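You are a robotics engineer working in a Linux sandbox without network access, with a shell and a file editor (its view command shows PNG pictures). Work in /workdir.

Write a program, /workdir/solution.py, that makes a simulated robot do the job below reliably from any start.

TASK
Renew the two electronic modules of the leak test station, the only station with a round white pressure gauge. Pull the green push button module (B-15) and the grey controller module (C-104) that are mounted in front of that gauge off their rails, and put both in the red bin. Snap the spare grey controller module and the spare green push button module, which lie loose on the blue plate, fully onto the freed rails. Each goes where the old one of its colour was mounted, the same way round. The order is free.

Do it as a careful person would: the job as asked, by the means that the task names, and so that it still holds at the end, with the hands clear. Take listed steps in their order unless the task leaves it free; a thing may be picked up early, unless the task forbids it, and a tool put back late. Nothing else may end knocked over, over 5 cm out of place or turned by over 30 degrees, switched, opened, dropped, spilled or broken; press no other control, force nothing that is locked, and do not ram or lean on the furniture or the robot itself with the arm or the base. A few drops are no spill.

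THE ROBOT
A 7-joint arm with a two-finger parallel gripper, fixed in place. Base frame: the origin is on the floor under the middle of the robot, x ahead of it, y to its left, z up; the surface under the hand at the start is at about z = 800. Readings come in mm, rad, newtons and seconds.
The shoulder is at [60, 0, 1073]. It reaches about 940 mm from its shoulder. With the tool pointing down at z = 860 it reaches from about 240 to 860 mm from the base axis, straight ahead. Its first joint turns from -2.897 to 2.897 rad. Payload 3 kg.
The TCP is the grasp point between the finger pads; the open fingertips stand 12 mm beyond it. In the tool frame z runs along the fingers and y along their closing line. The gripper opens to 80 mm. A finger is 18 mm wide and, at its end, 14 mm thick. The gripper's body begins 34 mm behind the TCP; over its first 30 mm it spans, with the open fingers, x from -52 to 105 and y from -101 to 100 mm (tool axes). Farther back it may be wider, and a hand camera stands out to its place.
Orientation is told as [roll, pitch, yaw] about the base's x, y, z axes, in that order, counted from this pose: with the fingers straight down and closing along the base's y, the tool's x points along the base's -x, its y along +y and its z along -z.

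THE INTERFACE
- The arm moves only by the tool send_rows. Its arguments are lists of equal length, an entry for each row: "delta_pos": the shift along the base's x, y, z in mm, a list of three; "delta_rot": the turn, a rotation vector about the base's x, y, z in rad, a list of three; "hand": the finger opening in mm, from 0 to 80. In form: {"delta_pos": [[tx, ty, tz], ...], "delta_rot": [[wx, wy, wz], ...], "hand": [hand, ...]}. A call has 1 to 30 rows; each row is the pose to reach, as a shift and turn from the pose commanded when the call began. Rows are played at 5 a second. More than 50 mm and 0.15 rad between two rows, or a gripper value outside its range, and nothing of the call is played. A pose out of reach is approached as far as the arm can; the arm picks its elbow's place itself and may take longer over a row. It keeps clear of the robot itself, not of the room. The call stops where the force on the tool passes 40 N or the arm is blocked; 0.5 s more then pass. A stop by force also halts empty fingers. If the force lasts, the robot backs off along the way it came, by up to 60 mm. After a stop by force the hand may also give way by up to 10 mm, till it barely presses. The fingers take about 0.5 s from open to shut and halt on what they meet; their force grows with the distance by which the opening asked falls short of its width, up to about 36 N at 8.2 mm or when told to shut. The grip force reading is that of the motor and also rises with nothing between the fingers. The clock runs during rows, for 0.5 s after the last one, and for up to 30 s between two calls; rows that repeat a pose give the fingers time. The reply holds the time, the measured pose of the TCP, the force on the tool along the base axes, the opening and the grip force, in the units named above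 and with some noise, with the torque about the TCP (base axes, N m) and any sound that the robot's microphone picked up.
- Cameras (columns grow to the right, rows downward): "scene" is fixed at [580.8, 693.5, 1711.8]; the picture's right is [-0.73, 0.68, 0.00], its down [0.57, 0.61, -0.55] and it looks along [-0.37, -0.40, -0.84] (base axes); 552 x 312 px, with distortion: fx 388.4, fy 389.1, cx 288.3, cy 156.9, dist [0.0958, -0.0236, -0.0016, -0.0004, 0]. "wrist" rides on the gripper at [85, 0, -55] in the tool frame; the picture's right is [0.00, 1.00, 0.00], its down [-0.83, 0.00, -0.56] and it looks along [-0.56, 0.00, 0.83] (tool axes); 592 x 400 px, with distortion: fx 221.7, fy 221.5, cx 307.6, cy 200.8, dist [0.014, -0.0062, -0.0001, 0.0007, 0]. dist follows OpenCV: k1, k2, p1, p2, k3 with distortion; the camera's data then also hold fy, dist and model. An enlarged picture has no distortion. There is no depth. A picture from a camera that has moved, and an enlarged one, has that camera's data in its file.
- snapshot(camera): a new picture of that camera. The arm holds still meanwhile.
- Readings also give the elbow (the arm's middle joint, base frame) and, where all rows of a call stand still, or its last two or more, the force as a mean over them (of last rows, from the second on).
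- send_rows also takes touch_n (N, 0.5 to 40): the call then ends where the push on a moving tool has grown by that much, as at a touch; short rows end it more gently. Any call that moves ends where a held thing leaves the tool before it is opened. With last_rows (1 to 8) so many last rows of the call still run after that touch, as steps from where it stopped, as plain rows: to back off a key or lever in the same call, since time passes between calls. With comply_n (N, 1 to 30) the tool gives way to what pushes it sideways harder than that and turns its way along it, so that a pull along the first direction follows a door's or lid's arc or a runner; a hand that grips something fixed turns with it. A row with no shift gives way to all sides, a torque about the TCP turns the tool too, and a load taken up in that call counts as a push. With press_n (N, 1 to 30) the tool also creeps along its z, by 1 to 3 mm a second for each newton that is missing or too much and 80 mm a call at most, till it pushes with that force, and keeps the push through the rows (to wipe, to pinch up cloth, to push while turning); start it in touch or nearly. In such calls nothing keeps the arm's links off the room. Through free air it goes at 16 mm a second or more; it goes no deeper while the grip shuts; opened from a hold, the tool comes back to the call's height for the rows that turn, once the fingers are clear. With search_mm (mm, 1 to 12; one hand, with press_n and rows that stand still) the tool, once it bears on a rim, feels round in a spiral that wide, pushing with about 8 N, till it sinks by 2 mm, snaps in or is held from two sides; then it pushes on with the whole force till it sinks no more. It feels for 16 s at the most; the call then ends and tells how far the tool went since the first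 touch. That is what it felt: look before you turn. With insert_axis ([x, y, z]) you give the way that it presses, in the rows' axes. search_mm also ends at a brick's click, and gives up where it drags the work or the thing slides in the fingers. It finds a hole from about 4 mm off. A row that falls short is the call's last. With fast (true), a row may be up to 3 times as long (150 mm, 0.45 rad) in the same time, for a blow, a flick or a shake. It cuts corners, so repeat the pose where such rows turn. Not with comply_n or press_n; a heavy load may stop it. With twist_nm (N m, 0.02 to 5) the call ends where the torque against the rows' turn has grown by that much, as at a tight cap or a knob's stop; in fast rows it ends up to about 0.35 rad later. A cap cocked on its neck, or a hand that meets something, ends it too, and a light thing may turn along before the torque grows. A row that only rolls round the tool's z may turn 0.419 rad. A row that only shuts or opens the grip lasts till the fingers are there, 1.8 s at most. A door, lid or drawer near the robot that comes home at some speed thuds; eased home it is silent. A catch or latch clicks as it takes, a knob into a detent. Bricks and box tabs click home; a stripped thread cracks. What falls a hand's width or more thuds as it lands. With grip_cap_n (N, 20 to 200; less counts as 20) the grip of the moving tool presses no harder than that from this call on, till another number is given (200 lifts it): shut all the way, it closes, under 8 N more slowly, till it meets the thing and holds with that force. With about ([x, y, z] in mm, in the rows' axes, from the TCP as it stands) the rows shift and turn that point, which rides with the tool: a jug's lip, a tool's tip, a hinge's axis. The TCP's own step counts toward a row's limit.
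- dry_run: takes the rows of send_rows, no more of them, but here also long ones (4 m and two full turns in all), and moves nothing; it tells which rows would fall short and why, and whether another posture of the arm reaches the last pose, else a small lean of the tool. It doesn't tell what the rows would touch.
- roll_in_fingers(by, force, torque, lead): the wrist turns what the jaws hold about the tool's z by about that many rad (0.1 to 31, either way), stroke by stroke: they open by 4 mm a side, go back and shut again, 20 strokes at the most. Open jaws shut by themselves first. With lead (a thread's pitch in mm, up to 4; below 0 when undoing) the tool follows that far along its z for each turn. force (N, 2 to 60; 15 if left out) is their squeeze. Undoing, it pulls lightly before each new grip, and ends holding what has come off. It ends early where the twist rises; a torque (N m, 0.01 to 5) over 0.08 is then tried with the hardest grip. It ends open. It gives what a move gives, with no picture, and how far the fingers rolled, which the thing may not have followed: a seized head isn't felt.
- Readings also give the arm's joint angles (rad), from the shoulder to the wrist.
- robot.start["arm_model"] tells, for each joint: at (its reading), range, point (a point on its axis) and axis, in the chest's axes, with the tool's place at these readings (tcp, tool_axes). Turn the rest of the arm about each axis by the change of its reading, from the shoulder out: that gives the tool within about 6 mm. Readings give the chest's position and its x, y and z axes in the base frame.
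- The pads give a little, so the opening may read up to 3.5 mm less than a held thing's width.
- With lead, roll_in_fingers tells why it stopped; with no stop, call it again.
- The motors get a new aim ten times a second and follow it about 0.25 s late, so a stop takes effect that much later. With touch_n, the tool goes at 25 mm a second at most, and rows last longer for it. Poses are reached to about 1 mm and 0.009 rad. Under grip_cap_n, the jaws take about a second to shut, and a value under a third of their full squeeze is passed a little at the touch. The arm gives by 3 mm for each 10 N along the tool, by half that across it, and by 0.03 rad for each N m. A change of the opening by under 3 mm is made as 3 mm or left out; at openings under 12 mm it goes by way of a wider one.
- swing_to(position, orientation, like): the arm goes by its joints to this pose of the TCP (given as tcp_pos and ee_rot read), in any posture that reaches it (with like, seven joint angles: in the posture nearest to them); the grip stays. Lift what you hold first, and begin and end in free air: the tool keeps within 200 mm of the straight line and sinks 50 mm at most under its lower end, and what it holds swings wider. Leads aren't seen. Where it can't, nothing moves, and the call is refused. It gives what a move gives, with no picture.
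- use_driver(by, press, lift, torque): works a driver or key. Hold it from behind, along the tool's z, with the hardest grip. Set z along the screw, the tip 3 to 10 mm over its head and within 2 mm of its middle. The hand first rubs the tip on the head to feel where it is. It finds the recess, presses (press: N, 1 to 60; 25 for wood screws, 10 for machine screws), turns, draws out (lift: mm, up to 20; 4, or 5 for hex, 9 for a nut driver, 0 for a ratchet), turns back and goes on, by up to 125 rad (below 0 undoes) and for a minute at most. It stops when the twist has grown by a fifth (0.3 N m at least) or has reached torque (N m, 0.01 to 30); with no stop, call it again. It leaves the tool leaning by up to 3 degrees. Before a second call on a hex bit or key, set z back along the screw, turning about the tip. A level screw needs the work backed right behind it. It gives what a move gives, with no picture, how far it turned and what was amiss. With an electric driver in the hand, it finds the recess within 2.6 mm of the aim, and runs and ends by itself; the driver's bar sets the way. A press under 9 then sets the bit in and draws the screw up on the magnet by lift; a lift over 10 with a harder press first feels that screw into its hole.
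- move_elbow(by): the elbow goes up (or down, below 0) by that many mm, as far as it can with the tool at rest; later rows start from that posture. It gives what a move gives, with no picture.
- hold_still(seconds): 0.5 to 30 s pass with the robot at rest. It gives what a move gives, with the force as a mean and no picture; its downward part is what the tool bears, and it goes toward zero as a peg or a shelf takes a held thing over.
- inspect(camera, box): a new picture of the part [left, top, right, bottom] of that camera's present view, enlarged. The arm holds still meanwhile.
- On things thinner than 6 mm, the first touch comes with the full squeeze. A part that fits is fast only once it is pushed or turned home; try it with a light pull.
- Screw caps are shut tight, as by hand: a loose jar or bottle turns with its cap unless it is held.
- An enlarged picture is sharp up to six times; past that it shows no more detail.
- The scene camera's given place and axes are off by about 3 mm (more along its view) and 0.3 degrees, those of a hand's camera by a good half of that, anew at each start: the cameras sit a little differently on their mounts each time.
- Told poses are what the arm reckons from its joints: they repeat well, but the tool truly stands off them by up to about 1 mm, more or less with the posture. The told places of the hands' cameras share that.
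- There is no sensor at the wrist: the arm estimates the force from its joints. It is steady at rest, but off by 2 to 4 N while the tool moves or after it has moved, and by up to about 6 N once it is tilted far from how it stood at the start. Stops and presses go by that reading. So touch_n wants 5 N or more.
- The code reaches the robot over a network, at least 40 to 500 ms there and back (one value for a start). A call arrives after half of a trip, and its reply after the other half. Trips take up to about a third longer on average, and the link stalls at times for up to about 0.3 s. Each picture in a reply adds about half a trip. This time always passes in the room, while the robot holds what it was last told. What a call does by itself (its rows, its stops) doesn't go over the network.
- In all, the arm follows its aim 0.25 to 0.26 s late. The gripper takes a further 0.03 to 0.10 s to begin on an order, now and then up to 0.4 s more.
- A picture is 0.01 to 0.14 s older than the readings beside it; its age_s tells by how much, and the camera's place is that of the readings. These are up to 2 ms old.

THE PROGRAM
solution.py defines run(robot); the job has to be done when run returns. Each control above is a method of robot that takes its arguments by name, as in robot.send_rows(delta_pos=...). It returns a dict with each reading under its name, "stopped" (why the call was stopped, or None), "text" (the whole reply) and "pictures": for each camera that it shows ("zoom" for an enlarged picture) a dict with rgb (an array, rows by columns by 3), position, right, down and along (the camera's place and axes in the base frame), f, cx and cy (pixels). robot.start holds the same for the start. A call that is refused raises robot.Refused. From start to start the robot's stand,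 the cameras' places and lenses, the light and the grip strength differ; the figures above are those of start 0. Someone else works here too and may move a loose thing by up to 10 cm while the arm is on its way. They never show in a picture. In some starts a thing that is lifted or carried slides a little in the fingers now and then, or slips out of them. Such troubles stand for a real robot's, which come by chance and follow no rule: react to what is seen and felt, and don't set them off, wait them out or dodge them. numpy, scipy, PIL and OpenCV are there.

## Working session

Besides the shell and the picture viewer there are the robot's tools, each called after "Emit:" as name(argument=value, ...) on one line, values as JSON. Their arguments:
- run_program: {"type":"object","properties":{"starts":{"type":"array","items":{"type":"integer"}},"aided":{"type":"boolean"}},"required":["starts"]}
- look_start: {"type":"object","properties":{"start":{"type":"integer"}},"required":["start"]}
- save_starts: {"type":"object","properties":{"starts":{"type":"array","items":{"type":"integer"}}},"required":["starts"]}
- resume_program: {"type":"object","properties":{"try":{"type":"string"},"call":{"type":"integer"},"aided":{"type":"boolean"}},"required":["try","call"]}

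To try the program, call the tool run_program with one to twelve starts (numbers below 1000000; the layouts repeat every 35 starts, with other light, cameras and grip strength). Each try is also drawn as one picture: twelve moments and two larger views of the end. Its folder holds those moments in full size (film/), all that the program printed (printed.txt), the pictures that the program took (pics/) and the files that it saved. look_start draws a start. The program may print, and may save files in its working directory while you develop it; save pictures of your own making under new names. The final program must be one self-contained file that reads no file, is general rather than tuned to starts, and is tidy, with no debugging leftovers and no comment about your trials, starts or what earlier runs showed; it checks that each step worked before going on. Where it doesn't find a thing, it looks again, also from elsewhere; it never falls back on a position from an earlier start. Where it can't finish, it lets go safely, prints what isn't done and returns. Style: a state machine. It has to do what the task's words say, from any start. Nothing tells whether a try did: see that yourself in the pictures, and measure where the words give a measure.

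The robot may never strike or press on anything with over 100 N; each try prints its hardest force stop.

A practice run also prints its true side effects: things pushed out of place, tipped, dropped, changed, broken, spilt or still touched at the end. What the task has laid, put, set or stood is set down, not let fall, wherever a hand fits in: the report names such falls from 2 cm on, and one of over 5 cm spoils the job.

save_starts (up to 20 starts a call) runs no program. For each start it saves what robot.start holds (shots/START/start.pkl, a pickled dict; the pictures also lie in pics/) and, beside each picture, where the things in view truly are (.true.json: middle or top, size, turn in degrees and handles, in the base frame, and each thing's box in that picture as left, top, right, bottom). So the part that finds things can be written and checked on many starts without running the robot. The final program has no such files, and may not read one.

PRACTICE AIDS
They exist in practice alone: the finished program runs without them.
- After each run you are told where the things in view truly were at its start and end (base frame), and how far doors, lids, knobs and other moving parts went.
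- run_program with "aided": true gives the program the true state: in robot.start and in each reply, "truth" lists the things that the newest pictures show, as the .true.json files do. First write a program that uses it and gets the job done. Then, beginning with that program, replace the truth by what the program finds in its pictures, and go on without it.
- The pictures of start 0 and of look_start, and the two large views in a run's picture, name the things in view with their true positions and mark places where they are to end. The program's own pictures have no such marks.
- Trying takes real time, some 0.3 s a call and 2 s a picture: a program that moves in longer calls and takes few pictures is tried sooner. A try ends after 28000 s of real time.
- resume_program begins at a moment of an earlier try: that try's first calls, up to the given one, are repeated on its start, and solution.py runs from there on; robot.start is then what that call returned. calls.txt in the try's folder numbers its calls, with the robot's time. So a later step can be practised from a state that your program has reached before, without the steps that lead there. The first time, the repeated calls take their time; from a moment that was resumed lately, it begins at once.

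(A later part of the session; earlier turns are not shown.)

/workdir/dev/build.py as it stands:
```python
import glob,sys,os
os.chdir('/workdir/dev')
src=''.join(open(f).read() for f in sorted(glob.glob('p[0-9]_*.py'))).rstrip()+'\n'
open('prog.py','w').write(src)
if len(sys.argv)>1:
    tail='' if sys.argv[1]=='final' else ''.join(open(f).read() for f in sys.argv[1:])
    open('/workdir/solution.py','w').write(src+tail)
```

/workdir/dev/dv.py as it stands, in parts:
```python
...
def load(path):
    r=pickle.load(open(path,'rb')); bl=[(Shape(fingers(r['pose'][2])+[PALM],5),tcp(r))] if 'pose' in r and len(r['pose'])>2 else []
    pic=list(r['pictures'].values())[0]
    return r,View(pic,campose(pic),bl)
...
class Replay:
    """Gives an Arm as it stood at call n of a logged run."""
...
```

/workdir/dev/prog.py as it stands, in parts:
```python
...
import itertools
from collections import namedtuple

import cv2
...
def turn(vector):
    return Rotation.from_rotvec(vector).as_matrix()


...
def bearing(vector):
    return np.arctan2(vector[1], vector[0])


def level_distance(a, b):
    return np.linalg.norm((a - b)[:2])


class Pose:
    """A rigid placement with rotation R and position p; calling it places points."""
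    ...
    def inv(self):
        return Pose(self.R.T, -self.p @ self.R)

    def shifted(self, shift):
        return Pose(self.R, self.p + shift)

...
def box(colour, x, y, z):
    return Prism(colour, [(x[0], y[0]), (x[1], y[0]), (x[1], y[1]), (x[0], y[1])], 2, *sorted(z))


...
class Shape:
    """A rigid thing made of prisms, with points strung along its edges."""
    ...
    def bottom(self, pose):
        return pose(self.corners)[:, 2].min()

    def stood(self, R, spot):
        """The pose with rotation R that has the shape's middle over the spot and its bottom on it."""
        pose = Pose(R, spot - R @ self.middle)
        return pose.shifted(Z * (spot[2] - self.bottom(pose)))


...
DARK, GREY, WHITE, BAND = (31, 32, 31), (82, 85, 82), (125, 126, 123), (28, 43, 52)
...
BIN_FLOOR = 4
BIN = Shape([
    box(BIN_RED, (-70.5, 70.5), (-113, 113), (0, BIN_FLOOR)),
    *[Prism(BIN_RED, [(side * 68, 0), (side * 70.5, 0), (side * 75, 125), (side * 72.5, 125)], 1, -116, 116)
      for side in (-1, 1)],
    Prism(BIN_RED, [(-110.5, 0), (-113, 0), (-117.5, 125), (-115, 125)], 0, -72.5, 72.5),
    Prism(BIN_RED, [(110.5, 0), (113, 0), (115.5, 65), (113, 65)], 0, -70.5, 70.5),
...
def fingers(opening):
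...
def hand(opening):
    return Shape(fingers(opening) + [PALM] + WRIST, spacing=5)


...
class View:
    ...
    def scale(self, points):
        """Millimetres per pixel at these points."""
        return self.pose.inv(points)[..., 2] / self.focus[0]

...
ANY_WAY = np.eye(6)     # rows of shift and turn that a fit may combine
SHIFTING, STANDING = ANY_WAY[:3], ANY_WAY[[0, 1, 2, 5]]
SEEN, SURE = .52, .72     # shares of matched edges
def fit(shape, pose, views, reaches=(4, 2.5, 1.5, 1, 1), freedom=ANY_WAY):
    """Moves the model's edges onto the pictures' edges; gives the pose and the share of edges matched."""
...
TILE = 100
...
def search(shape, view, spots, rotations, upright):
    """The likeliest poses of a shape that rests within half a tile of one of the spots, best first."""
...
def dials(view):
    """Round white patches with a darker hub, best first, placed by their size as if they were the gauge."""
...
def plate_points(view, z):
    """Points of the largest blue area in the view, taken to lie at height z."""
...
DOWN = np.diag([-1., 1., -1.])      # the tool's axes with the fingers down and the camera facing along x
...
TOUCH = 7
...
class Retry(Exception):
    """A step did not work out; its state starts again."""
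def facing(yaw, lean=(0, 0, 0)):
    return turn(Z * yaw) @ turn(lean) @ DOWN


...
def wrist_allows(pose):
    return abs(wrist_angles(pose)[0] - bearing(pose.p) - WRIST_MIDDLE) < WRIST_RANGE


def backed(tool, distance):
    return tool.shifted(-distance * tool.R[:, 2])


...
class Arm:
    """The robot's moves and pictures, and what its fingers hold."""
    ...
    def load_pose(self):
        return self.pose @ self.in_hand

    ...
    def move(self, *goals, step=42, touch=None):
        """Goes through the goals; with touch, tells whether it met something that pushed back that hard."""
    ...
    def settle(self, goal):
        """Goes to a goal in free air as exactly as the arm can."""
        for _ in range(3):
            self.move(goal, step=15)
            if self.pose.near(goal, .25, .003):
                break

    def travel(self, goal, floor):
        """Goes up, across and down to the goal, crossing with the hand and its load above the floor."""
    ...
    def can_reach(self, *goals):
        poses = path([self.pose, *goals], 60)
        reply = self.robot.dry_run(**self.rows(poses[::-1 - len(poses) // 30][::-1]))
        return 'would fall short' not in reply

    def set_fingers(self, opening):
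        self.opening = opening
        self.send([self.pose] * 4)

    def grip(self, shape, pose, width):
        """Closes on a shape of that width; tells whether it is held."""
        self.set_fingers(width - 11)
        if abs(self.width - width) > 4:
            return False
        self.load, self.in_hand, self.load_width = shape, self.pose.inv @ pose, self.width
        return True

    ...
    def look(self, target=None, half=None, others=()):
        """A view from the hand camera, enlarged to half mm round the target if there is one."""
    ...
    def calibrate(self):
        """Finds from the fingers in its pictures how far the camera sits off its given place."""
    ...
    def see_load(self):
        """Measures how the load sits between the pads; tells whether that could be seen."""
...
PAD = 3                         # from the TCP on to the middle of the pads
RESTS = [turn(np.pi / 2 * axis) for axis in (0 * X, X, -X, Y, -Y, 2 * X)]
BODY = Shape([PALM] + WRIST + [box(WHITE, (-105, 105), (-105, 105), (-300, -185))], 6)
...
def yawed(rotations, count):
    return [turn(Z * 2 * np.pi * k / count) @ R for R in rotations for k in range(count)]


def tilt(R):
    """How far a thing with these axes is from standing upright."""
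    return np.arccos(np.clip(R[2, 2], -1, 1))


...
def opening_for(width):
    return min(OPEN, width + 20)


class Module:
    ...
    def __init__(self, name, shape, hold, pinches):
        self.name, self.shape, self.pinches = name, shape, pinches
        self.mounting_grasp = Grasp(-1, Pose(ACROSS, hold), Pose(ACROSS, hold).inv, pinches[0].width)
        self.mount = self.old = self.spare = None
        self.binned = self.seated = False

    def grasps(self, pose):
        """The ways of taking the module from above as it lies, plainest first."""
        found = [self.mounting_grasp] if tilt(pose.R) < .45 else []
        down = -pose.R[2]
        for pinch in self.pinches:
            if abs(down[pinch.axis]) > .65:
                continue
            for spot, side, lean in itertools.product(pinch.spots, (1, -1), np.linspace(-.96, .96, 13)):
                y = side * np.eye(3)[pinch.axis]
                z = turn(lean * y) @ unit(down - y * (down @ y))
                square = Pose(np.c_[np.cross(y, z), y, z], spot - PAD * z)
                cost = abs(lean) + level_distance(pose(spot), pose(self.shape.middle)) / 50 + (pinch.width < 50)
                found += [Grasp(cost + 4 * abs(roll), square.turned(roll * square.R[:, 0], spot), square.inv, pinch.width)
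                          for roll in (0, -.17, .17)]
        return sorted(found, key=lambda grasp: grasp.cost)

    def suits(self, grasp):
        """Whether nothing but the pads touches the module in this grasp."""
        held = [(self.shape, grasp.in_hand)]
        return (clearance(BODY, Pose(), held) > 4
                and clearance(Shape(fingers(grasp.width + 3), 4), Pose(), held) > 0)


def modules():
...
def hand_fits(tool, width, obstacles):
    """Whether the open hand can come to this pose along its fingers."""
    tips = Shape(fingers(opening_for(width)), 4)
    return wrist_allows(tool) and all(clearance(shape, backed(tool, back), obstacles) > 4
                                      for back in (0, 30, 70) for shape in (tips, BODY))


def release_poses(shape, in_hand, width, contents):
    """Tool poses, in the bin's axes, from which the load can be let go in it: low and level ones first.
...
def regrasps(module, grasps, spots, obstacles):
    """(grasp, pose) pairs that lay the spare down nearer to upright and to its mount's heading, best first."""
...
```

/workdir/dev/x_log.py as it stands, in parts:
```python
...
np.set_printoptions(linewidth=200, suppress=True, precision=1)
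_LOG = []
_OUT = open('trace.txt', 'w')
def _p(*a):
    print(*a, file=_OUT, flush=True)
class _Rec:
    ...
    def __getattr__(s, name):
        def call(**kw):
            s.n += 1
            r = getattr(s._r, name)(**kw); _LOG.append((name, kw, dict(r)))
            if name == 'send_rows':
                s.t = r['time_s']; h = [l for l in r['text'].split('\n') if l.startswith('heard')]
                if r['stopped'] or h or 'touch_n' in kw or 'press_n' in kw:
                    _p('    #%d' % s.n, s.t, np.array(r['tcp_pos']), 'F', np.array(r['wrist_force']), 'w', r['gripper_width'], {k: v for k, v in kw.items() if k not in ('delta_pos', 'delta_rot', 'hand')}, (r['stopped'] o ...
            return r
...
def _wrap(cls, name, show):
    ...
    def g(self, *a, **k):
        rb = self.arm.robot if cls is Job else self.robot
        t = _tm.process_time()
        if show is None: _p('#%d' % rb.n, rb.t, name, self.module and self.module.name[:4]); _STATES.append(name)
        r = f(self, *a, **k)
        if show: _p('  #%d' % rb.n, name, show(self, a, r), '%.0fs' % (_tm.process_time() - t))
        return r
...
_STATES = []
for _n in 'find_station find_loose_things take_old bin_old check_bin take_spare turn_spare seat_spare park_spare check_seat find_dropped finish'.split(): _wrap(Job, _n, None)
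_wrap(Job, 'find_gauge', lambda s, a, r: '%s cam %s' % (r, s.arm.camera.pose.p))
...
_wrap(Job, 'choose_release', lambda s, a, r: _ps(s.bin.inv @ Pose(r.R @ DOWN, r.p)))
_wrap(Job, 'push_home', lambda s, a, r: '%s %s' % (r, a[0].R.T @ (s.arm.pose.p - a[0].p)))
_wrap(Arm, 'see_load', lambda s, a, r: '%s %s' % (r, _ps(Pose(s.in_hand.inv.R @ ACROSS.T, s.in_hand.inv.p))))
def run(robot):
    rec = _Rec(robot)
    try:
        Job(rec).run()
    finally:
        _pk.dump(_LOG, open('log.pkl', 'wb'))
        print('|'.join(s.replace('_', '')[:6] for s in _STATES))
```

```bash
cd /workdir && sed -n '70,90p' runs/015_start2/calls.txt | cut -c1-150; cat > solution.py <<'E'
import numpy as np
def run(robot):
    def go(dz,n,**k):
        rows=[[0,0,dz*min(1,(i+1)/n)] for i in range(n+2)]
        r=robot.send_rows(delta_pos=rows,delta_rot=[[0,0,0]]*len(rows),hand=[60]*len(rows),**k)
        print(dz,k,r['tcp_pos'][2],r['wrist_force'][2],(r['stopped'] or '')[:20],[l for l in r['text'].split('\n') if l.startswith('heard')])
    go(0,1)
    for i in range(3): go(1,2)
    go(-3,4)
    go(5,12,touch_n=6)
    go(0,1)
    go(5,12,touch_n=8)
    for i in range(8): go(1,2)
E
```

```text
70 173.0 s send_rows
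71 174.2 s send_rows
72 175.4 s send_rows
73 175.6 s inspect
74 180.4 s send_rows
75 181.5 s send_rows
76 182.7 s send_rows
77 186.4 s send_rows
78 191.5 s send_rows
79 193.2 s send_rows
80 195.2 s send_rows
81 196.6 s send_rows
82 196.8 s inspect
83 199.1 s send_rows
84 199.3 s inspect
85 202.8 s send_rows
86 203.0 s inspect
87 204.7 s send_rows
88 205.8 s send_rows
89 207.0 s send_rows
90 210.3 s send_rows
```

Emit:
resume_program(try="015_start2", call=78)

```text
start 2: the program ran to its end; ended at 219 s after 16 calls; force stops 0; side effects: buttons spare is still touched; picture: runs/016_start2/film.png
truly, at the start (base frame, mm): push button module middle [692.0, 108.0, 901.0], turned -90.0 degrees; reject bin middle [425.0, -180.0, 862.0], turned 180.0 degrees; leak test controller rail middle [673.0, 200.0, 878.0], turned -90.0 degrees; controller module middle [667.0, 200.0, 917.0], turned -90.0 degrees; spare run switch middle [446.0, 165.0, 887.0], turned to 0.0 degrees (shut 0.0, open 70.0); controller module middle [447.0, 180.0, 841.0], turned -90.0 degrees; spare start button middle [441.0, 63.0, 843.0], slid to -0.0 (shut 0.0, open 3.0); spare stop button middle [441.0, 40.0, 843.0], slid to -0.0 (shut 0.0, open 3.0); leak test data plug middle [628.0, 248.0, 917.0], turned -90.0 degrees; leak test run switch middle [666.0, 185.0, 963.0], turned to 70.0 degrees (shut 0.0, open 70.0); push button module middle [450.0, 40.0, 825.0], turned -90.0 degrees; leak test data cable middle [589.0, 234.0, 847.0]; leak test start button middle [683.0, 131.0, 920.0], slid to -0.0 (shut 0.0, open 3.0); leak test stop button middle [683.0, 108.0, 920.0], slid to -0.0 (shut 0.0, open 3.0)
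truly, at the end (base frame, mm): leak test button rail middle [695.0, 108.0, 878.0], turned -90.0 degrees; push button module middle [402.0, -141.0, 829.0], turned -175.0 degrees; reject bin middle [425.0, -180.0, 862.0], turned 180.0 degrees; controller module middle [667.0, 200.0, 917.0], turned -90.0 degrees; push button module middle [692.0, 108.0, 908.0], turned -90.0 degrees; spare stop button middle [683.0, 108.0, 927.0], slid to -0.0 (shut 0.0, open 3.0); spare start button middle [683.0, 131.0, 927.0], slid to -0.0 (shut 0.0, open 3.0); leak test run switch middle [666.0, 185.0, 963.0], turned to 70.0 degrees (shut 0.0, open 70.0); valve lead middle [813.0, 109.0, 939.0]; gauging data plug middle [668.0, -58.0, 917.0], turned -90.0 degrees; leak test data plug middle [628.0, 248.0, 917.0], turned -90.0 degrees; leak test data cable middle [589.0, 234.0, 847.0]; gauging data cable middle [596.0, -45.0, 855.0]; controller module middle [707.0, -106.0, 917.0], turned -90.0 degrees; gauging run switch middle [706.0, -121.0, 963.0], turned to 70.0 degrees (shut 0.0, open 70.0); controller module middle [447.0, 180.0, 841.0], turned -90.0 degrees
truly, parts that move: spare run switch turns from 0 (shut) to 70 (open) degrees: 0 at the start, 0 to 0 on the way, 0 at the end; spare start button slides from 0 (shut) to 3 (open) mm: -0 at the start, -0 to -0 on the way, -0 at the end; spare stop button slides from 0 (shut) to 3 (open) mm: -0 at the start, -0 to -0 on the way, -0 at the end; leak test run switch turns from 0 (shut) to 70 (open) degrees: 70 at the start, 70 to 70 on the way, 70 at the end; leak test start button slides from 0 (shut) to 3 (open) mm: -0 at the start, -0 to -0 on the way, -0 at the end; leak test stop button slides from 0 (shut) to 3 (open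) mm: -0 at the start, -0 to -0 on the way, -0 at the end; gauging run switch turns from 0 (shut) to 70 (open) degrees: 70 at the start, 70 to 70 on the way, 70 at the end; test ram slides from 0 (shut) to 36 (open) mm: -0 at the start, -0 to -0 on the way, -0 at the end
0 {} 902.5 0.1  []
1 {} 902.5 -1.3  []
1 {} 902.5 -5.1  []
1 {} 902.5 -8.5  []
-3 {} 902.5 -0.8  []
5 {'touch_n': 6} 902.5 -0.6 stopped in row 9: th []
0 {} 902.5 1.0  []
5 {'touch_n': 8} 902.6 -0.8 stopped in row 10: t []
1 {} 902.6 -1.1  []
1 {} 902.6 -3.7  []
1 {} 902.6 -5.9  []
1 {} 902.6 -9.0  []
1 {} 902.7 -11.9  []
1 {} 903.9 -13.5  []
1 {} 910.0 -1.2  ['heard: pop']
1 {} 910.1 -2.2  []
```

```bash
cd /workdir/dev && cat > p6_job.py <<'E'
# ---------------------------------------------------------------- the job

PLATE_Z = 800.
TABLE_GAP = 30          # from the plate's far edge to the stations' table
CARRY = 78              # height above the mounts at which a module clears its neighbours and the bin
RIM = 4.7               # a module that stays higher than this above its seat stands on the rail
HOME = 1.8              # one that stays higher than this has not snapped on
STRAY = 170             # a module on the table that is farther than this from a lost one is another station's
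NUDGES = [(0, 0), (0, -.9), (0, .9), (.9, 0), (-.9, 0), (0, -1.8), (0, 1.8),
          (.9, -1), (-.9, -1), (.9, 1), (-.9, 1), (1.8, 0), (-1.8, 0)]
MOST_VISITS = 10


class Stuck(Exception):
    """The job cannot be finished."""


def tiles(centre, rings, heights):
    steps = TILE * np.arange(-rings, rings + 1)
    return [np.array([centre[0] + x, centre[1] + y, z]) for x in steps for y in steps for z in heights
            if np.hypot(x, y) <= TILE * (rings + .5)]


def at_level(point, z):
    return np.array([point[0], point[1], z])


def vantage(target, yaw, height):
    """A tool pose from which the camera sees the target well clear of the fingers."""
    ahead = turn(Z * yaw) @ X
    return Pose(facing(yaw), target + Z * height - ahead * max(0, .5 * height - 58))


class Job:
    """A state machine: each state is a method that returns the next one."""

    def __init__(self, robot):
        self.arm = Arm(robot)
        self.modules = modules()
        self.bench = None       # between the two mounts, with their axes
        self.plate = None       # its extent along the bench's x and y
        self.bin = None
        self.contents = []      # (shape, pose in the bin's axes)
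        self.lost_at = self.lay_at = None
        self.failed_grasps = []

    def run(self):
        state, visits = self.find_station, Counter()
        try:
            while state:
                visits[state, self.module] += 1
                if visits[state, self.module] > MOST_VISITS:
                    raise Stuck(f'{state.__name__} keeps failing')
                try:
                    state = state()
                except Dropped:
                    self.lost_at, self.arm.load = self.arm.load_pose, None
                    state = self.find_lost
                except (Retry, self.arm.robot.Refused) as reason:
                    print(f'{state.__name__}: {reason}')
        except Exception as reason:
            print(f'Giving up: {reason}.')
        self.finish()

    # ------------------------------------------------------------ states

    def find_station(self):
        """Finds the gauge and the two modules that are mounted in front of it."""
        gauge = self.find_gauge()

        def in_front(pose):
            behind, aside, _ = pose.inv(gauge)
            return 0 < behind < 320 and abs(aside) < 190 and pose.p[2] > PLATE_Z + 25

        outward = bearing(gauge)
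        centre = at_level(gauge - 170 * turn(Z * outward) @ X, PLATE_Z + 90)
        vantages = [vantage(centre, outward + swing, height) for swing, height in ((0, 340), (-.4, 400), (.5, 340))]
        spots = tiles(centre, 1, PLATE_Z + np.array([45, 85, 125]))
        for module in self.modules:
            module.mount = module.old = self.find_standing(module.shape, vantages, spots, in_front)
            if not module.mount:
                raise Stuck(f'no {module.name} was found in front of the gauge')
        self.bench = Pose(self.modules[0].mount.R, np.mean([module.mount.p for module in self.modules], 0))
        return self.find_loose_things

    def find_loose_things(self):
        """Finds the blue plate, and the bin and the spares on it."""
        for place in self.overviews:
            self.arm.travel(place, self.floor)
            points = self.bench.inv(plate_points(self.arm.look(), PLATE_Z))
            if len(points) > 3000:
                self.plate = np.percentile(points[:, :2], [.3, 99.7], axis=0).T
                break
        else:
            raise Stuck('the blue plate was not found')
        self.track_bin()
        for module in self.modules:
            self.track_spare(module)
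        return self.take_old

    def take_old(self):
        """Grips the old module on its rail, or where it has fallen."""
        arm, module = self.arm, self.module
        if not self.take(self.choose_grasp() if module.pulled else module.mounting_grasp):
            return self.find_lost
        if not module.pulled and arm.see_load():
            module.mount = Pose(turn(Z * bearing(module.old.R[:, 0])), arm.load_pose.p)
        return self.pull_old

    def pull_old(self):
        """Pulls the old module straight up until it is free."""
        arm, module = self.arm, self.module
        module.pulled = True
        arm.move(arm.pose.shifted(Z * 16), step=2)
        if arm.load_pose.p[2] < module.old.p[2] + 10:
            raise Retry('the module did not come off')
        return self.bin_old

    def bin_old(self):
        """Carries the old module to the bin and sets it down there."""
        arm, module = self.arm, self.module
        self.leave_station()
        for _ in range(6):
            in_hand, bin_was = arm.in_hand, self.bin
            release = self.choose_release()
            above = release.shifted(Z * (self.floor - module.shape.bottom(release @ in_hand)))
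            arm.travel(above, self.floor)
            arm.see_load()
            self.track_bin()
            if arm.in_hand.near(in_hand, 2.5, .05) and self.bin.near(bin_was, 12, .1):
                break
        else:
            raise Retry('the bin or the module keeps moving')
        arm.travel(above, self.floor)
        self.set_down(self.bin @ bin_was.inv @ release)
        module.old = self.let_go(Z)
        return self.check_bin

    def check_bin(self):
        """Makes sure that the old module lies in the bin, and notes where."""
        module = self.module
        spot = at_level(module.old(module.shape.middle), self.bin.p[2] + BIN_FLOOR)
        across = self.bin.R[:, 0] * np.sign(self.bin.R[:, 0] @ self.bench.R[:, 0])
        above = Pose(facing(bearing(across)), spot + 60 * across + Z * 270)
        pose = self.find_standing(module.shape, [above], [spot], self.in_bin, self.bin_and_contents)
        if not pose:
            self.lost_at = module.old
            return self.find_lost
        module.old = pose
        return self.note_binned

    def note_binned(self):
        module = self.module
        module.binned = True
        self.contents.append((module.shape, self.bin.inv @ module.old))
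        return self.take_spare

    def take_spare(self):
        """Takes the spare in the grasp that it is mounted in."""
        module = self.module
        if tilt(module.spare.R) > UPRIGHT or not self.can_take(module.mounting_grasp):
            return self.turn_spare
        return self.seat_spare if self.take(module.mounting_grasp) else self.find_lost

    def turn_spare(self):
        """Takes a spare that is tipped over or hemmed in, to lay it down nearer to upright and in the open."""
        module, obstacles = self.module, self.obstacles()
        grasps = [grasp for grasp in module.grasps(module.spare) if self.has_room(grasp, obstacles)]
        for grasp, goal in itertools.islice(regrasps(module, grasps, self.free_spots(), obstacles), 60):
            tools = module.spare @ grasp.tool, goal @ grasp.in_hand.inv
            if self.arm.can_reach(*[tool.shifted(Z * z) for tool in tools for z in (150, 0, 150)]):
                self.lay_at = goal
                return self.lay_spare if self.take(grasp) else self.find_lost
        raise Stuck(f'the spare {module.name} lies where the hand cannot take it')

    def park_spare(self):
        """Chooses where to set the held spare back on the plate, to take it afresh."""
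        arm, module = self.arm, self.module
        for spot in self.free_spots():
            self.lay_at = module.shape.stood(module.mount.R, spot)
            if hand_fits(self.lay_at @ arm.in_hand.inv, arm.load_width, self.obstacles()):
                return self.lay_spare
        raise Stuck('there is no room on the plate')

    def lay_spare(self):
        """Sets the held spare down at the place chosen for it."""
        arm, module = self.arm, self.module
        self.leave_station()
        arm.travel(self.lay_at.shifted(Z * 30) @ arm.in_hand.inv, self.floor + 20)
        arm.see_load()
        self.set_down(self.lay_at @ arm.in_hand.inv)
        module.spare = self.let_go(-arm.pose.R[:, 2])
        return self.take_spare

    def seat_spare(self):
        """Brings the spare over its rail, feels for the seat and snaps it on."""
        arm, module = self.arm, self.module

        def seat(height, nudge=(0, 0)):
            return module.mount.shifted(module.mount.R @ [*nudge, height]) @ arm.in_hand.inv

        def well_held():
            return arm.see_load() and arm.in_hand.inv.near(module.mounting_grasp.tool, 8, .14)

        arm.travel(seat(CARRY), self.floor)
        if not well_held():
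            return self.park_spare
        arm.settle(seat(CARRY))
        if arm.move(seat(9), step=5, touch=TOUCH):
            raise Retry('something is in the way of the spare')
        for nudge in NUDGES:
            if not well_held():
                break
            arm.settle(seat(7.5, nudge))
            arm.move(seat(-5, nudge), step=.8, touch=12)
            if self.above_seat < RIM and self.push_home():
                module.spare = self.let_go(Z)
                return self.check_seat
            arm.move(arm.pose.shifted(Z * (9 - self.above_seat)), step=2)
        return self.park_spare

    def check_seat(self):
        """Makes sure by eye that the spare stands as the old module stood."""
        arm, module = self.arm, self.module
        arm.travel(backed(module.mount @ module.mounting_grasp.tool, 90), self.floor)
        pose, quality = self.confirm(module.shape, module.mount)
        if quality < SEEN:
            self.lost_at = module.mount
            return self.find_lost
        module.spare = pose
        if not pose.near(module.mount, 3, .04):
            return self.take_spare
        module.seated = True
        return self.take_old if self.module else None

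    def find_lost(self):
        """Finds the module that has slipped out of the fingers or is not where it was."""
        module = self.module
        self.empty_hand()
        self.look_over()
        module.pose = self.find_fallen(self.lost_at(module.shape.middle))
        if module.binned:
            return self.take_spare
        return self.note_binned if self.in_bin(module.old) else self.take_old

    def finish(self):
        """Leaves the hand empty and clear of everything, and tells what is not done."""
        arm = self.arm
        with suppress(Exception):
            if arm.load:
                self.leave_station()
                low = arm.load.stood(arm.load_pose.R, self.free_spots()[0]).shifted(Z * 20)
                arm.travel(low @ arm.in_hand.inv, self.floor)
        with suppress(Retry, arm.robot.Refused):
            self.empty_hand()
            if self.bench:
                arm.travel(self.overviews[0], self.floor)
        for module in self.modules:
            if not module.binned:
                print(f'Not done: the old {module.name} is not in the bin.')
            if not module.seated:
                print(f'Not done: the spare {module.name} is not on its rail.')
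        if not self.module:
            print('Both modules are renewed.')

    # ------------------------------------------------------------ what is known

    @property
    def module(self):
        """The module that is being worked on."""
        return next((module for module in self.modules if not module.seated), None)

    @property
    def outward(self):
        return bearing(self.bench.R[:, 0])

    @property
    def floor(self):
        """The height above which the hand and its load may travel."""
        return (self.bench.p[2] if self.bench else PLATE_Z + 150) + CARRY + (0 if self.arm.load else 25)

    @property
    def overviews(self):
        """Tool poses from which the plate is seen."""
        return [Pose(facing(self.outward), self.bench([x, y, 360]))
                for x, y in ((-300, -100), (-330, -350), (-300, 100))]

    @property
    def plate_tiles(self):
        near, far = self.plate[0]
        spots = [at_level(self.bench([x, y, 0]), PLATE_Z)
                 for x in np.arange(near + 40, far, .9 * TILE) for y in np.arange(-700, 400, TILE)]
        return [spot for spot in spots if np.hypot(*spot[:2]) < 750]

    @property
    def bin_and_contents(self):
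        return [(BIN, self.bin)] + [(shape, self.bin @ pose) for shape, pose in self.contents]

    @property
    def above_seat(self):
        return self.arm.load_pose.p[2] - self.module.mount.p[2]

    def on_plate(self, pose):
        return abs(pose.p[2] - PLATE_Z) < 30

    def in_bin(self, pose):
        x, y, z = self.bin.inv(pose(self.module.shape.middle))
        return abs(x) < 65 and abs(y) < 105 and z < 115

    def others(self):
        """The known things, without the one that is being handled."""
        things = self.bin_and_contents
        for module in self.modules:
            poses = [module.spare] if module.binned else [module.old, module.spare]
            things += [(module.shape, pose) for pose in poses if pose is not self.module.pose]
        return things

    def obstacles(self):
        edge, depth = self.plate[0, 1] + TABLE_GAP, PLATE_Z - self.bench.p[2]
        furniture = Shape([box(GREY, (-500, edge), (-700, 500), (depth - 50, depth)),
                           box(GREY, (edge, 400), (-700, 500), (depth, -2)),
                           box(GREY, (60, 400), (-700, 500), (0, 50))], 15)
        return [(furniture, self.bench)] + self.others()

    def free_spots(self):
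        """Places on the plate within easy reach, those with the most room first."""
        (near, far), (right, left) = self.plate
        corners = np.concatenate([pose(shape.corners) for shape, pose in self.others()])
        spots = [at_level(self.bench([x, y, 0]), PLATE_Z)
                 for x in (far - 150, far - 110) for y in np.arange(right + 80, left - 79, 40) if x > near + 60]
        spots = [spot for spot in spots if 330 < np.hypot(*spot[:2]) < 600 and not self.in_bin(Pose(p=spot))]
        return sorted(spots, key=lambda spot: -np.linalg.norm(corners[:, :2] - spot[:2], axis=1).min())[:6]

    # ------------------------------------------------------------ looking

    def find_gauge(self):
        """Looks round the robot for the round white dial."""
        arm = self.arm
        start = bearing(arm.pose.p)
        for number, ((radius, height), swing) in enumerate(itertools.product(
                ((380, 1280), (300, 1340)), (0, -.55, .55, -1.1, 1.1))):
            azimuth = np.clip(start + swing, -.7, 1.8)
            arm.travel(Pose(facing(azimuth, -.3 * Y), turn(Z * azimuth) @ [radius, 0, height]), self.floor)
            if number == 0:
                arm.calibrate()
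            for dial in dials(arm.look())[:4]:
                for merit, place, marked in dials(arm.look(dial.place, 50)):
                    if marked and np.linalg.norm(place - dial.place) < 150 and np.hypot(*place[:2]) > 500:
                        return place
        raise Stuck('the white gauge was not found')

    def confirm(self, shape, pose, freedom=ANY_WAY, others=()):
        """Fits a shape in an enlarged picture; gives its pose and the share of edges matched."""
        view = self.arm.look(pose(shape.middle), 1.3 * shape.radius, others)
        unit_reach = max(1, shape.radius / 60, view.scale(pose(shape.middle)) * 2.2)
        return max((fit(shape, pose, [view], unit_reach * np.array(reaches), freedom)
                    for reaches in ((2.5, 1.5, 1, 1), (8, 6, 4, 2.5, 1.5, 1, 1))), key=lambda trial: trial[1])

    def find_standing(self, shape, vantages, spots, wanted, others=()):
        """Looks from one vantage after another for an upright thing; gives its pose or None."""
        arm = self.arm
        centre = np.mean(spots, 0)
        half = max(level_distance(spot, centre) for spot in spots) + TILE / 2 + shape.radius
        for place in vantages:
            arm.travel(place, self.floor)
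            guesses = search(shape, arm.look(centre, half, others), spots, yawed(RESTS[:1], 24), upright=True)
            trials = []
            for guess in list(filter(wanted, guesses))[:4]:
                pose, quality = self.confirm(shape, guess, STANDING, others)
                if quality > SEEN and wanted(pose):
                    trials.append((quality, pose))
                    if quality > SURE - .1:
                        break
            if trials:
                return max(trials, key=lambda trial: trial[0])[1]
        return None

    def track(self, name, shape, pose, wanted, others):
        """The present pose of a thing on the plate: where it was last seen, or else wherever a search finds it."""
        if pose:
            pose, quality = self.confirm(shape, pose, STANDING, others)
            if quality > SEEN:
                return pose
        pose = self.find_standing(shape, self.overviews, self.plate_tiles, wanted)
        if not pose:
            raise Stuck(f'the {name} was not found')
        return pose

    def track_bin(self):
        contents = self.bin_and_contents[1:] if self.bin else []
        self.bin = self.track('red bin', BIN, self.bin, self.on_plate, contents)

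    def track_spare(self, module):
        module.spare = self.track(f'spare {module.name}', module.shape, module.spare,
                                  lambda pose: self.on_plate(pose) and not self.in_bin(pose), [(BIN, self.bin)])

    def look_over(self):
        """Brings the bin and the spares that are not yet due up to date."""
        self.arm.travel(self.overviews[0], self.floor)
        self.track_bin()
        for module in self.modules:
            if not module.binned:
                self.track_spare(module)

    def find_fallen(self, near):
        """Looks for the handled module, which may lie on any face, in ever wider rings round a point."""
        arm, module = self.arm, self.module
        shape, others = module.shape, self.others()

        def beyond_plate(point):
            return self.bench.inv(point)[0] - self.plate[0, 1]

        def wanted(pose):
            middle = pose(shape.middle)
            return (PLATE_Z - 25 < shape.bottom(pose) < self.floor
                    and (beyond_plate(middle) < TABLE_GAP or level_distance(middle, near) < STRAY)
                    and all(np.linalg.norm(middle - place(other.middle)) > 40 for other, place in others[1:]))

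        def resting_spots(centre, rings):
            return ([spot for spot in tiles(centre, rings, [PLATE_Z]) if beyond_plate(spot) < TILE / 2]
                    + [spot for spot in tiles(centre, rings, self.bench.p[2:]) if beyond_plate(spot) > -TILE / 2])

        examined = []
        centre = at_level(near, self.bench.p[2])
        for rings, swing in ((1, 0), (1, .9), (2, -.4), (3, .4)):
            arm.travel(vantage(centre, self.outward + swing, 230 + 50 * rings), self.floor)
            view = arm.look(centre, TILE * (rings + 1), others)
            guesses = search(shape, view, resting_spots(centre, rings), yawed(RESTS, 16), upright=False)
            for guess in list(filter(wanted, guesses))[:6]:
                middle = guess(shape.middle)
                if all(level_distance(middle, place) > 45 for place in examined):
                    examined.append(middle)
                    pose = self.examine(shape, middle, resting_spots(middle, 0), others)
                    if pose and wanted(pose):
                        return pose
        raise Stuck(f'the {"spare" if module.binned else "old"} {module.name} was not found again')

    def examine(self, shape, middle, spots, others):
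        """Finds from two close views how a shape lies at a place; None if it is not there."""
        views = []
        for swing in (-.5, 1.):
            self.arm.travel(vantage(at_level(middle, self.bench.p[2]), self.outward + swing, 190), self.floor)
            views.append(self.arm.look(middle, 105, others))
        leaning = [turn(angle * axis) @ R for R in RESTS for axis in (X, Y) for angle in (-.6, .6)]
        for rotations in (yawed(RESTS, 20), yawed(leaning, 16)):
            starts = [pose for view in views for pose in search(shape, view, spots, rotations, upright=False)[:8]]
            pose, quality = max((fit(shape, start, views, (10, 7, 5, 3, 2, 1.5, 1.3, 1.3)) for start in starts),
                                key=lambda trial: trial[1], default=(None, 0))
            if quality > SEEN:
                return pose
        return None

    # ------------------------------------------------------------ handling

    def has_room(self, grasp, obstacles):
        tool = self.module.pose @ grasp.tool
        return (not any(tool.near(failed, 12, .3) for failed in self.failed_grasps)
                and self.module.suits(grasp) and hand_fits(tool, grasp.width, obstacles))

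    def can_take(self, grasp):
        tool = self.module.pose @ grasp.tool
        return self.has_room(grasp, self.obstacles()) and self.arm.can_reach(backed(tool, 90), tool)

    def choose_grasp(self):
        for grasp in self.module.grasps(self.module.pose):
            if self.can_take(grasp):
                return grasp
        raise Stuck(f'the old {self.module.name} lies where the hand cannot take it')

    def choose_release(self):
        arm = self.arm
        for tool in itertools.islice(release_poses(arm.load, arm.in_hand, arm.load_width, self.contents), 200):
            tool = self.bin @ tool
            if wrist_allows(tool) and arm.can_reach(tool.shifted(Z * 150), tool):
                return tool
        raise Stuck('there is no room in the bin')

    def take(self, grasp):
        """Comes down on the handled module, watching it, and grips it; False if it is not there."""
        arm, module = self.arm, self.module
        planned = module.pose

        def tool(back=0):
            return backed(module.pose @ grasp.tool, back)

        def still_there():
            pose, quality = self.confirm(module.shape, module.pose, others=self.others())
            self.lost_at = module.pose
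            if quality > SEEN:
                module.pose = pose
                if not pose.near(planned, 15, .2):
                    raise Retry('the module has moved')
            return quality > SEEN

        arm.opening = opening_for(grasp.width)
        arm.travel(tool(90), self.floor)
        if not still_there():
            return False
        if not arm.move(tool(45), step=5, touch=TOUCH):
            if not still_there():
                return False
            arm.settle(tool(45))
            if not arm.move(tool(), step=4, touch=TOUCH) or arm.pose.near(tool(), 3, .05):
                arm.move(tool())
                if arm.grip(module.shape, tool() @ grasp.in_hand, grasp.width):
                    self.failed_grasps.clear()
                    return True
                arm.release(opening_for(grasp.width))
        arm.move(backed(arm.pose, 50), step=10)
        self.failed_grasps.append(tool())
        self.look_over()
        raise Retry('the grasp failed')

    def leave_station(self):
        """Lifts the load clear and, if it is among the mounts, draws it out towards the robot."""
        arm = self.arm
        up = arm.pose.shifted(Z * max(0, self.floor - arm.load.bottom(arm.load_pose)))
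        out = np.clip(self.bench.inv(up.p)[0] + 60, 0, 60)
        arm.move(up, up.shifted(-out * self.bench.R[:, 0]), step=25)

    def set_down(self, tool):
        """Lowers the load straight to the tool pose, and on until it is borne."""
        arm = self.arm
        arm.settle(Pose(tool.R, at_level(tool.p, arm.pose.p[2])))
        if not arm.move(tool.shifted(Z * 8), step=5, touch=TOUCH):
            arm.move(tool.shifted(-Z * 40), step=1.8, touch=TOUCH)
        if arm.pose.p[2] > tool.p[2] + 12:
            arm.move(arm.pose.shifted(Z * 40), step=10)
            raise Retry('something is in the way')

    def let_go(self, away):
        """Opens the hand and draws it away; gives the pose in which the load was left."""
        arm = self.arm
        pose = arm.load_pose
        arm.release(opening_for(arm.load_width))
        arm.move(arm.pose.shifted(50 * away), step=5, touch=2 * TOUCH)
        return pose

    def push_home(self):
        """Pushes the spare down on its rail; tells whether it went home and holds against a light pull."""
        arm = self.arm
        for force in (19, 27):
            arm.move(arm.pose.shifted(-Z * 16), step=.6, touch=force)
            arm.see_load()
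            if self.above_seat < HOME:
                arm.move(arm.pose.shifted(Z * 4), step=.4, touch=6)
                if self.above_seat < HOME:
                    return True
        return False

    def empty_hand(self):
        """Sets down whatever the fingers still hold, opens them and lifts the hand."""
        arm = self.arm
        arm.load = None
        arm.set_fingers(arm.opening)
        if arm.width > arm.opening + 2.5:
            arm.move(Pose(arm.pose.R, at_level(arm.pose.p, PLATE_Z)), step=4, touch=TOUCH)
        arm.release()
        arm.move(backed(arm.pose, 40), step=10)


def run(robot):
    Job(robot).run()
E
python3 - <<'E'
s=open('p5_plan.py').read()
s=s.replace("""        self.binned = self.seated = False
""","""        self.pulled = self.binned = self.seated = False

    @property
    def pose(self):
        \"\"\"Where the one of the two lies that is to be handled next.\"\"\"
        return self.spare if self.binned else self.old

    @pose.setter
    def pose(self, pose):
        setattr(self, 'spare' if self.binned else 'old', pose)
""")
s=s.replace("if tilt(pose.R) < .45 else","if tilt(pose.R) < UPRIGHT else")
s=s.replace("RESTS = [","UPRIGHT = .45                   # the most that a module may lean and still be taken that way\nRESTS = [")
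open('p5_plan.py','w').write(s)
s=open('p1_geometry.py').read()
s=s.replace("from collections import namedtuple\n","from collections import Counter, namedtuple\nfrom contextlib import suppress\n")
open('p1_geometry.py','w').write(s)
s=open('x_log.py').read()
s=s.replace("'find_station find_loose_things take_old bin_old check_bin take_spare turn_spare seat_spare park_spare check_seat find_dropped finish'","'find_station find_loose_things take_old pull_old bin_old check_bin take_spare turn_spare lay_spare seat_spare park_spare check_seat find_lost finish'")
s=s.replace("""'%s %s' % (r, a[0].R.T @ (s.arm.pose.p - a[0].p)))""","""'%s %s' % (r, s.module.mount.inv(s.arm.load_pose.p)))""")
s=s.replace("""        r = f(self, *a, **k)
""","""        try: r = f(self, *a, **k)
        except (Dropped, Retry, Stuck) as e:
            if show is None: _p('  !!', repr(e))
            raise
        except Exception:
            import traceback; _p(traceback.format_exc()); raise
""")
s=s.replace("""(r['stopped'] or '')[:50], h)""","""(r['stopped'] or '')[:50].replace('the force on the tool changed', 'touch'), h, _JOB[0].module.mount.inv((Pose(Rotation.from_euler('xyz', r['ee_rot']).as_matrix() @ DOWN, r['tcp_pos']) @ _JOB[0].arm.in_hand).p) if _STATES[-1] == 'seat_spare' else '')""")
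s=s.replace("        Job(rec).run()","        _JOB.append(Job(rec)); _JOB[0].run()").replace("_LOG = []","_LOG = []; _JOB = []")
s=s.replace("print('|'.join(s.replace('_', '')[:6] for s in _STATES))","print(' '.join(''.join(w[:2] for w in s.split('_')) for s in _STATES))")
open('x_log.py','w').write(s)
E
python3 build.py x_log.py && python3 -c "import ast;ast.parse(open('/workdir/solution.py').read())"; python3 -m pyflakes prog.py 2>&1 | head
```

```text
python3.13: No module named pyflakes
```

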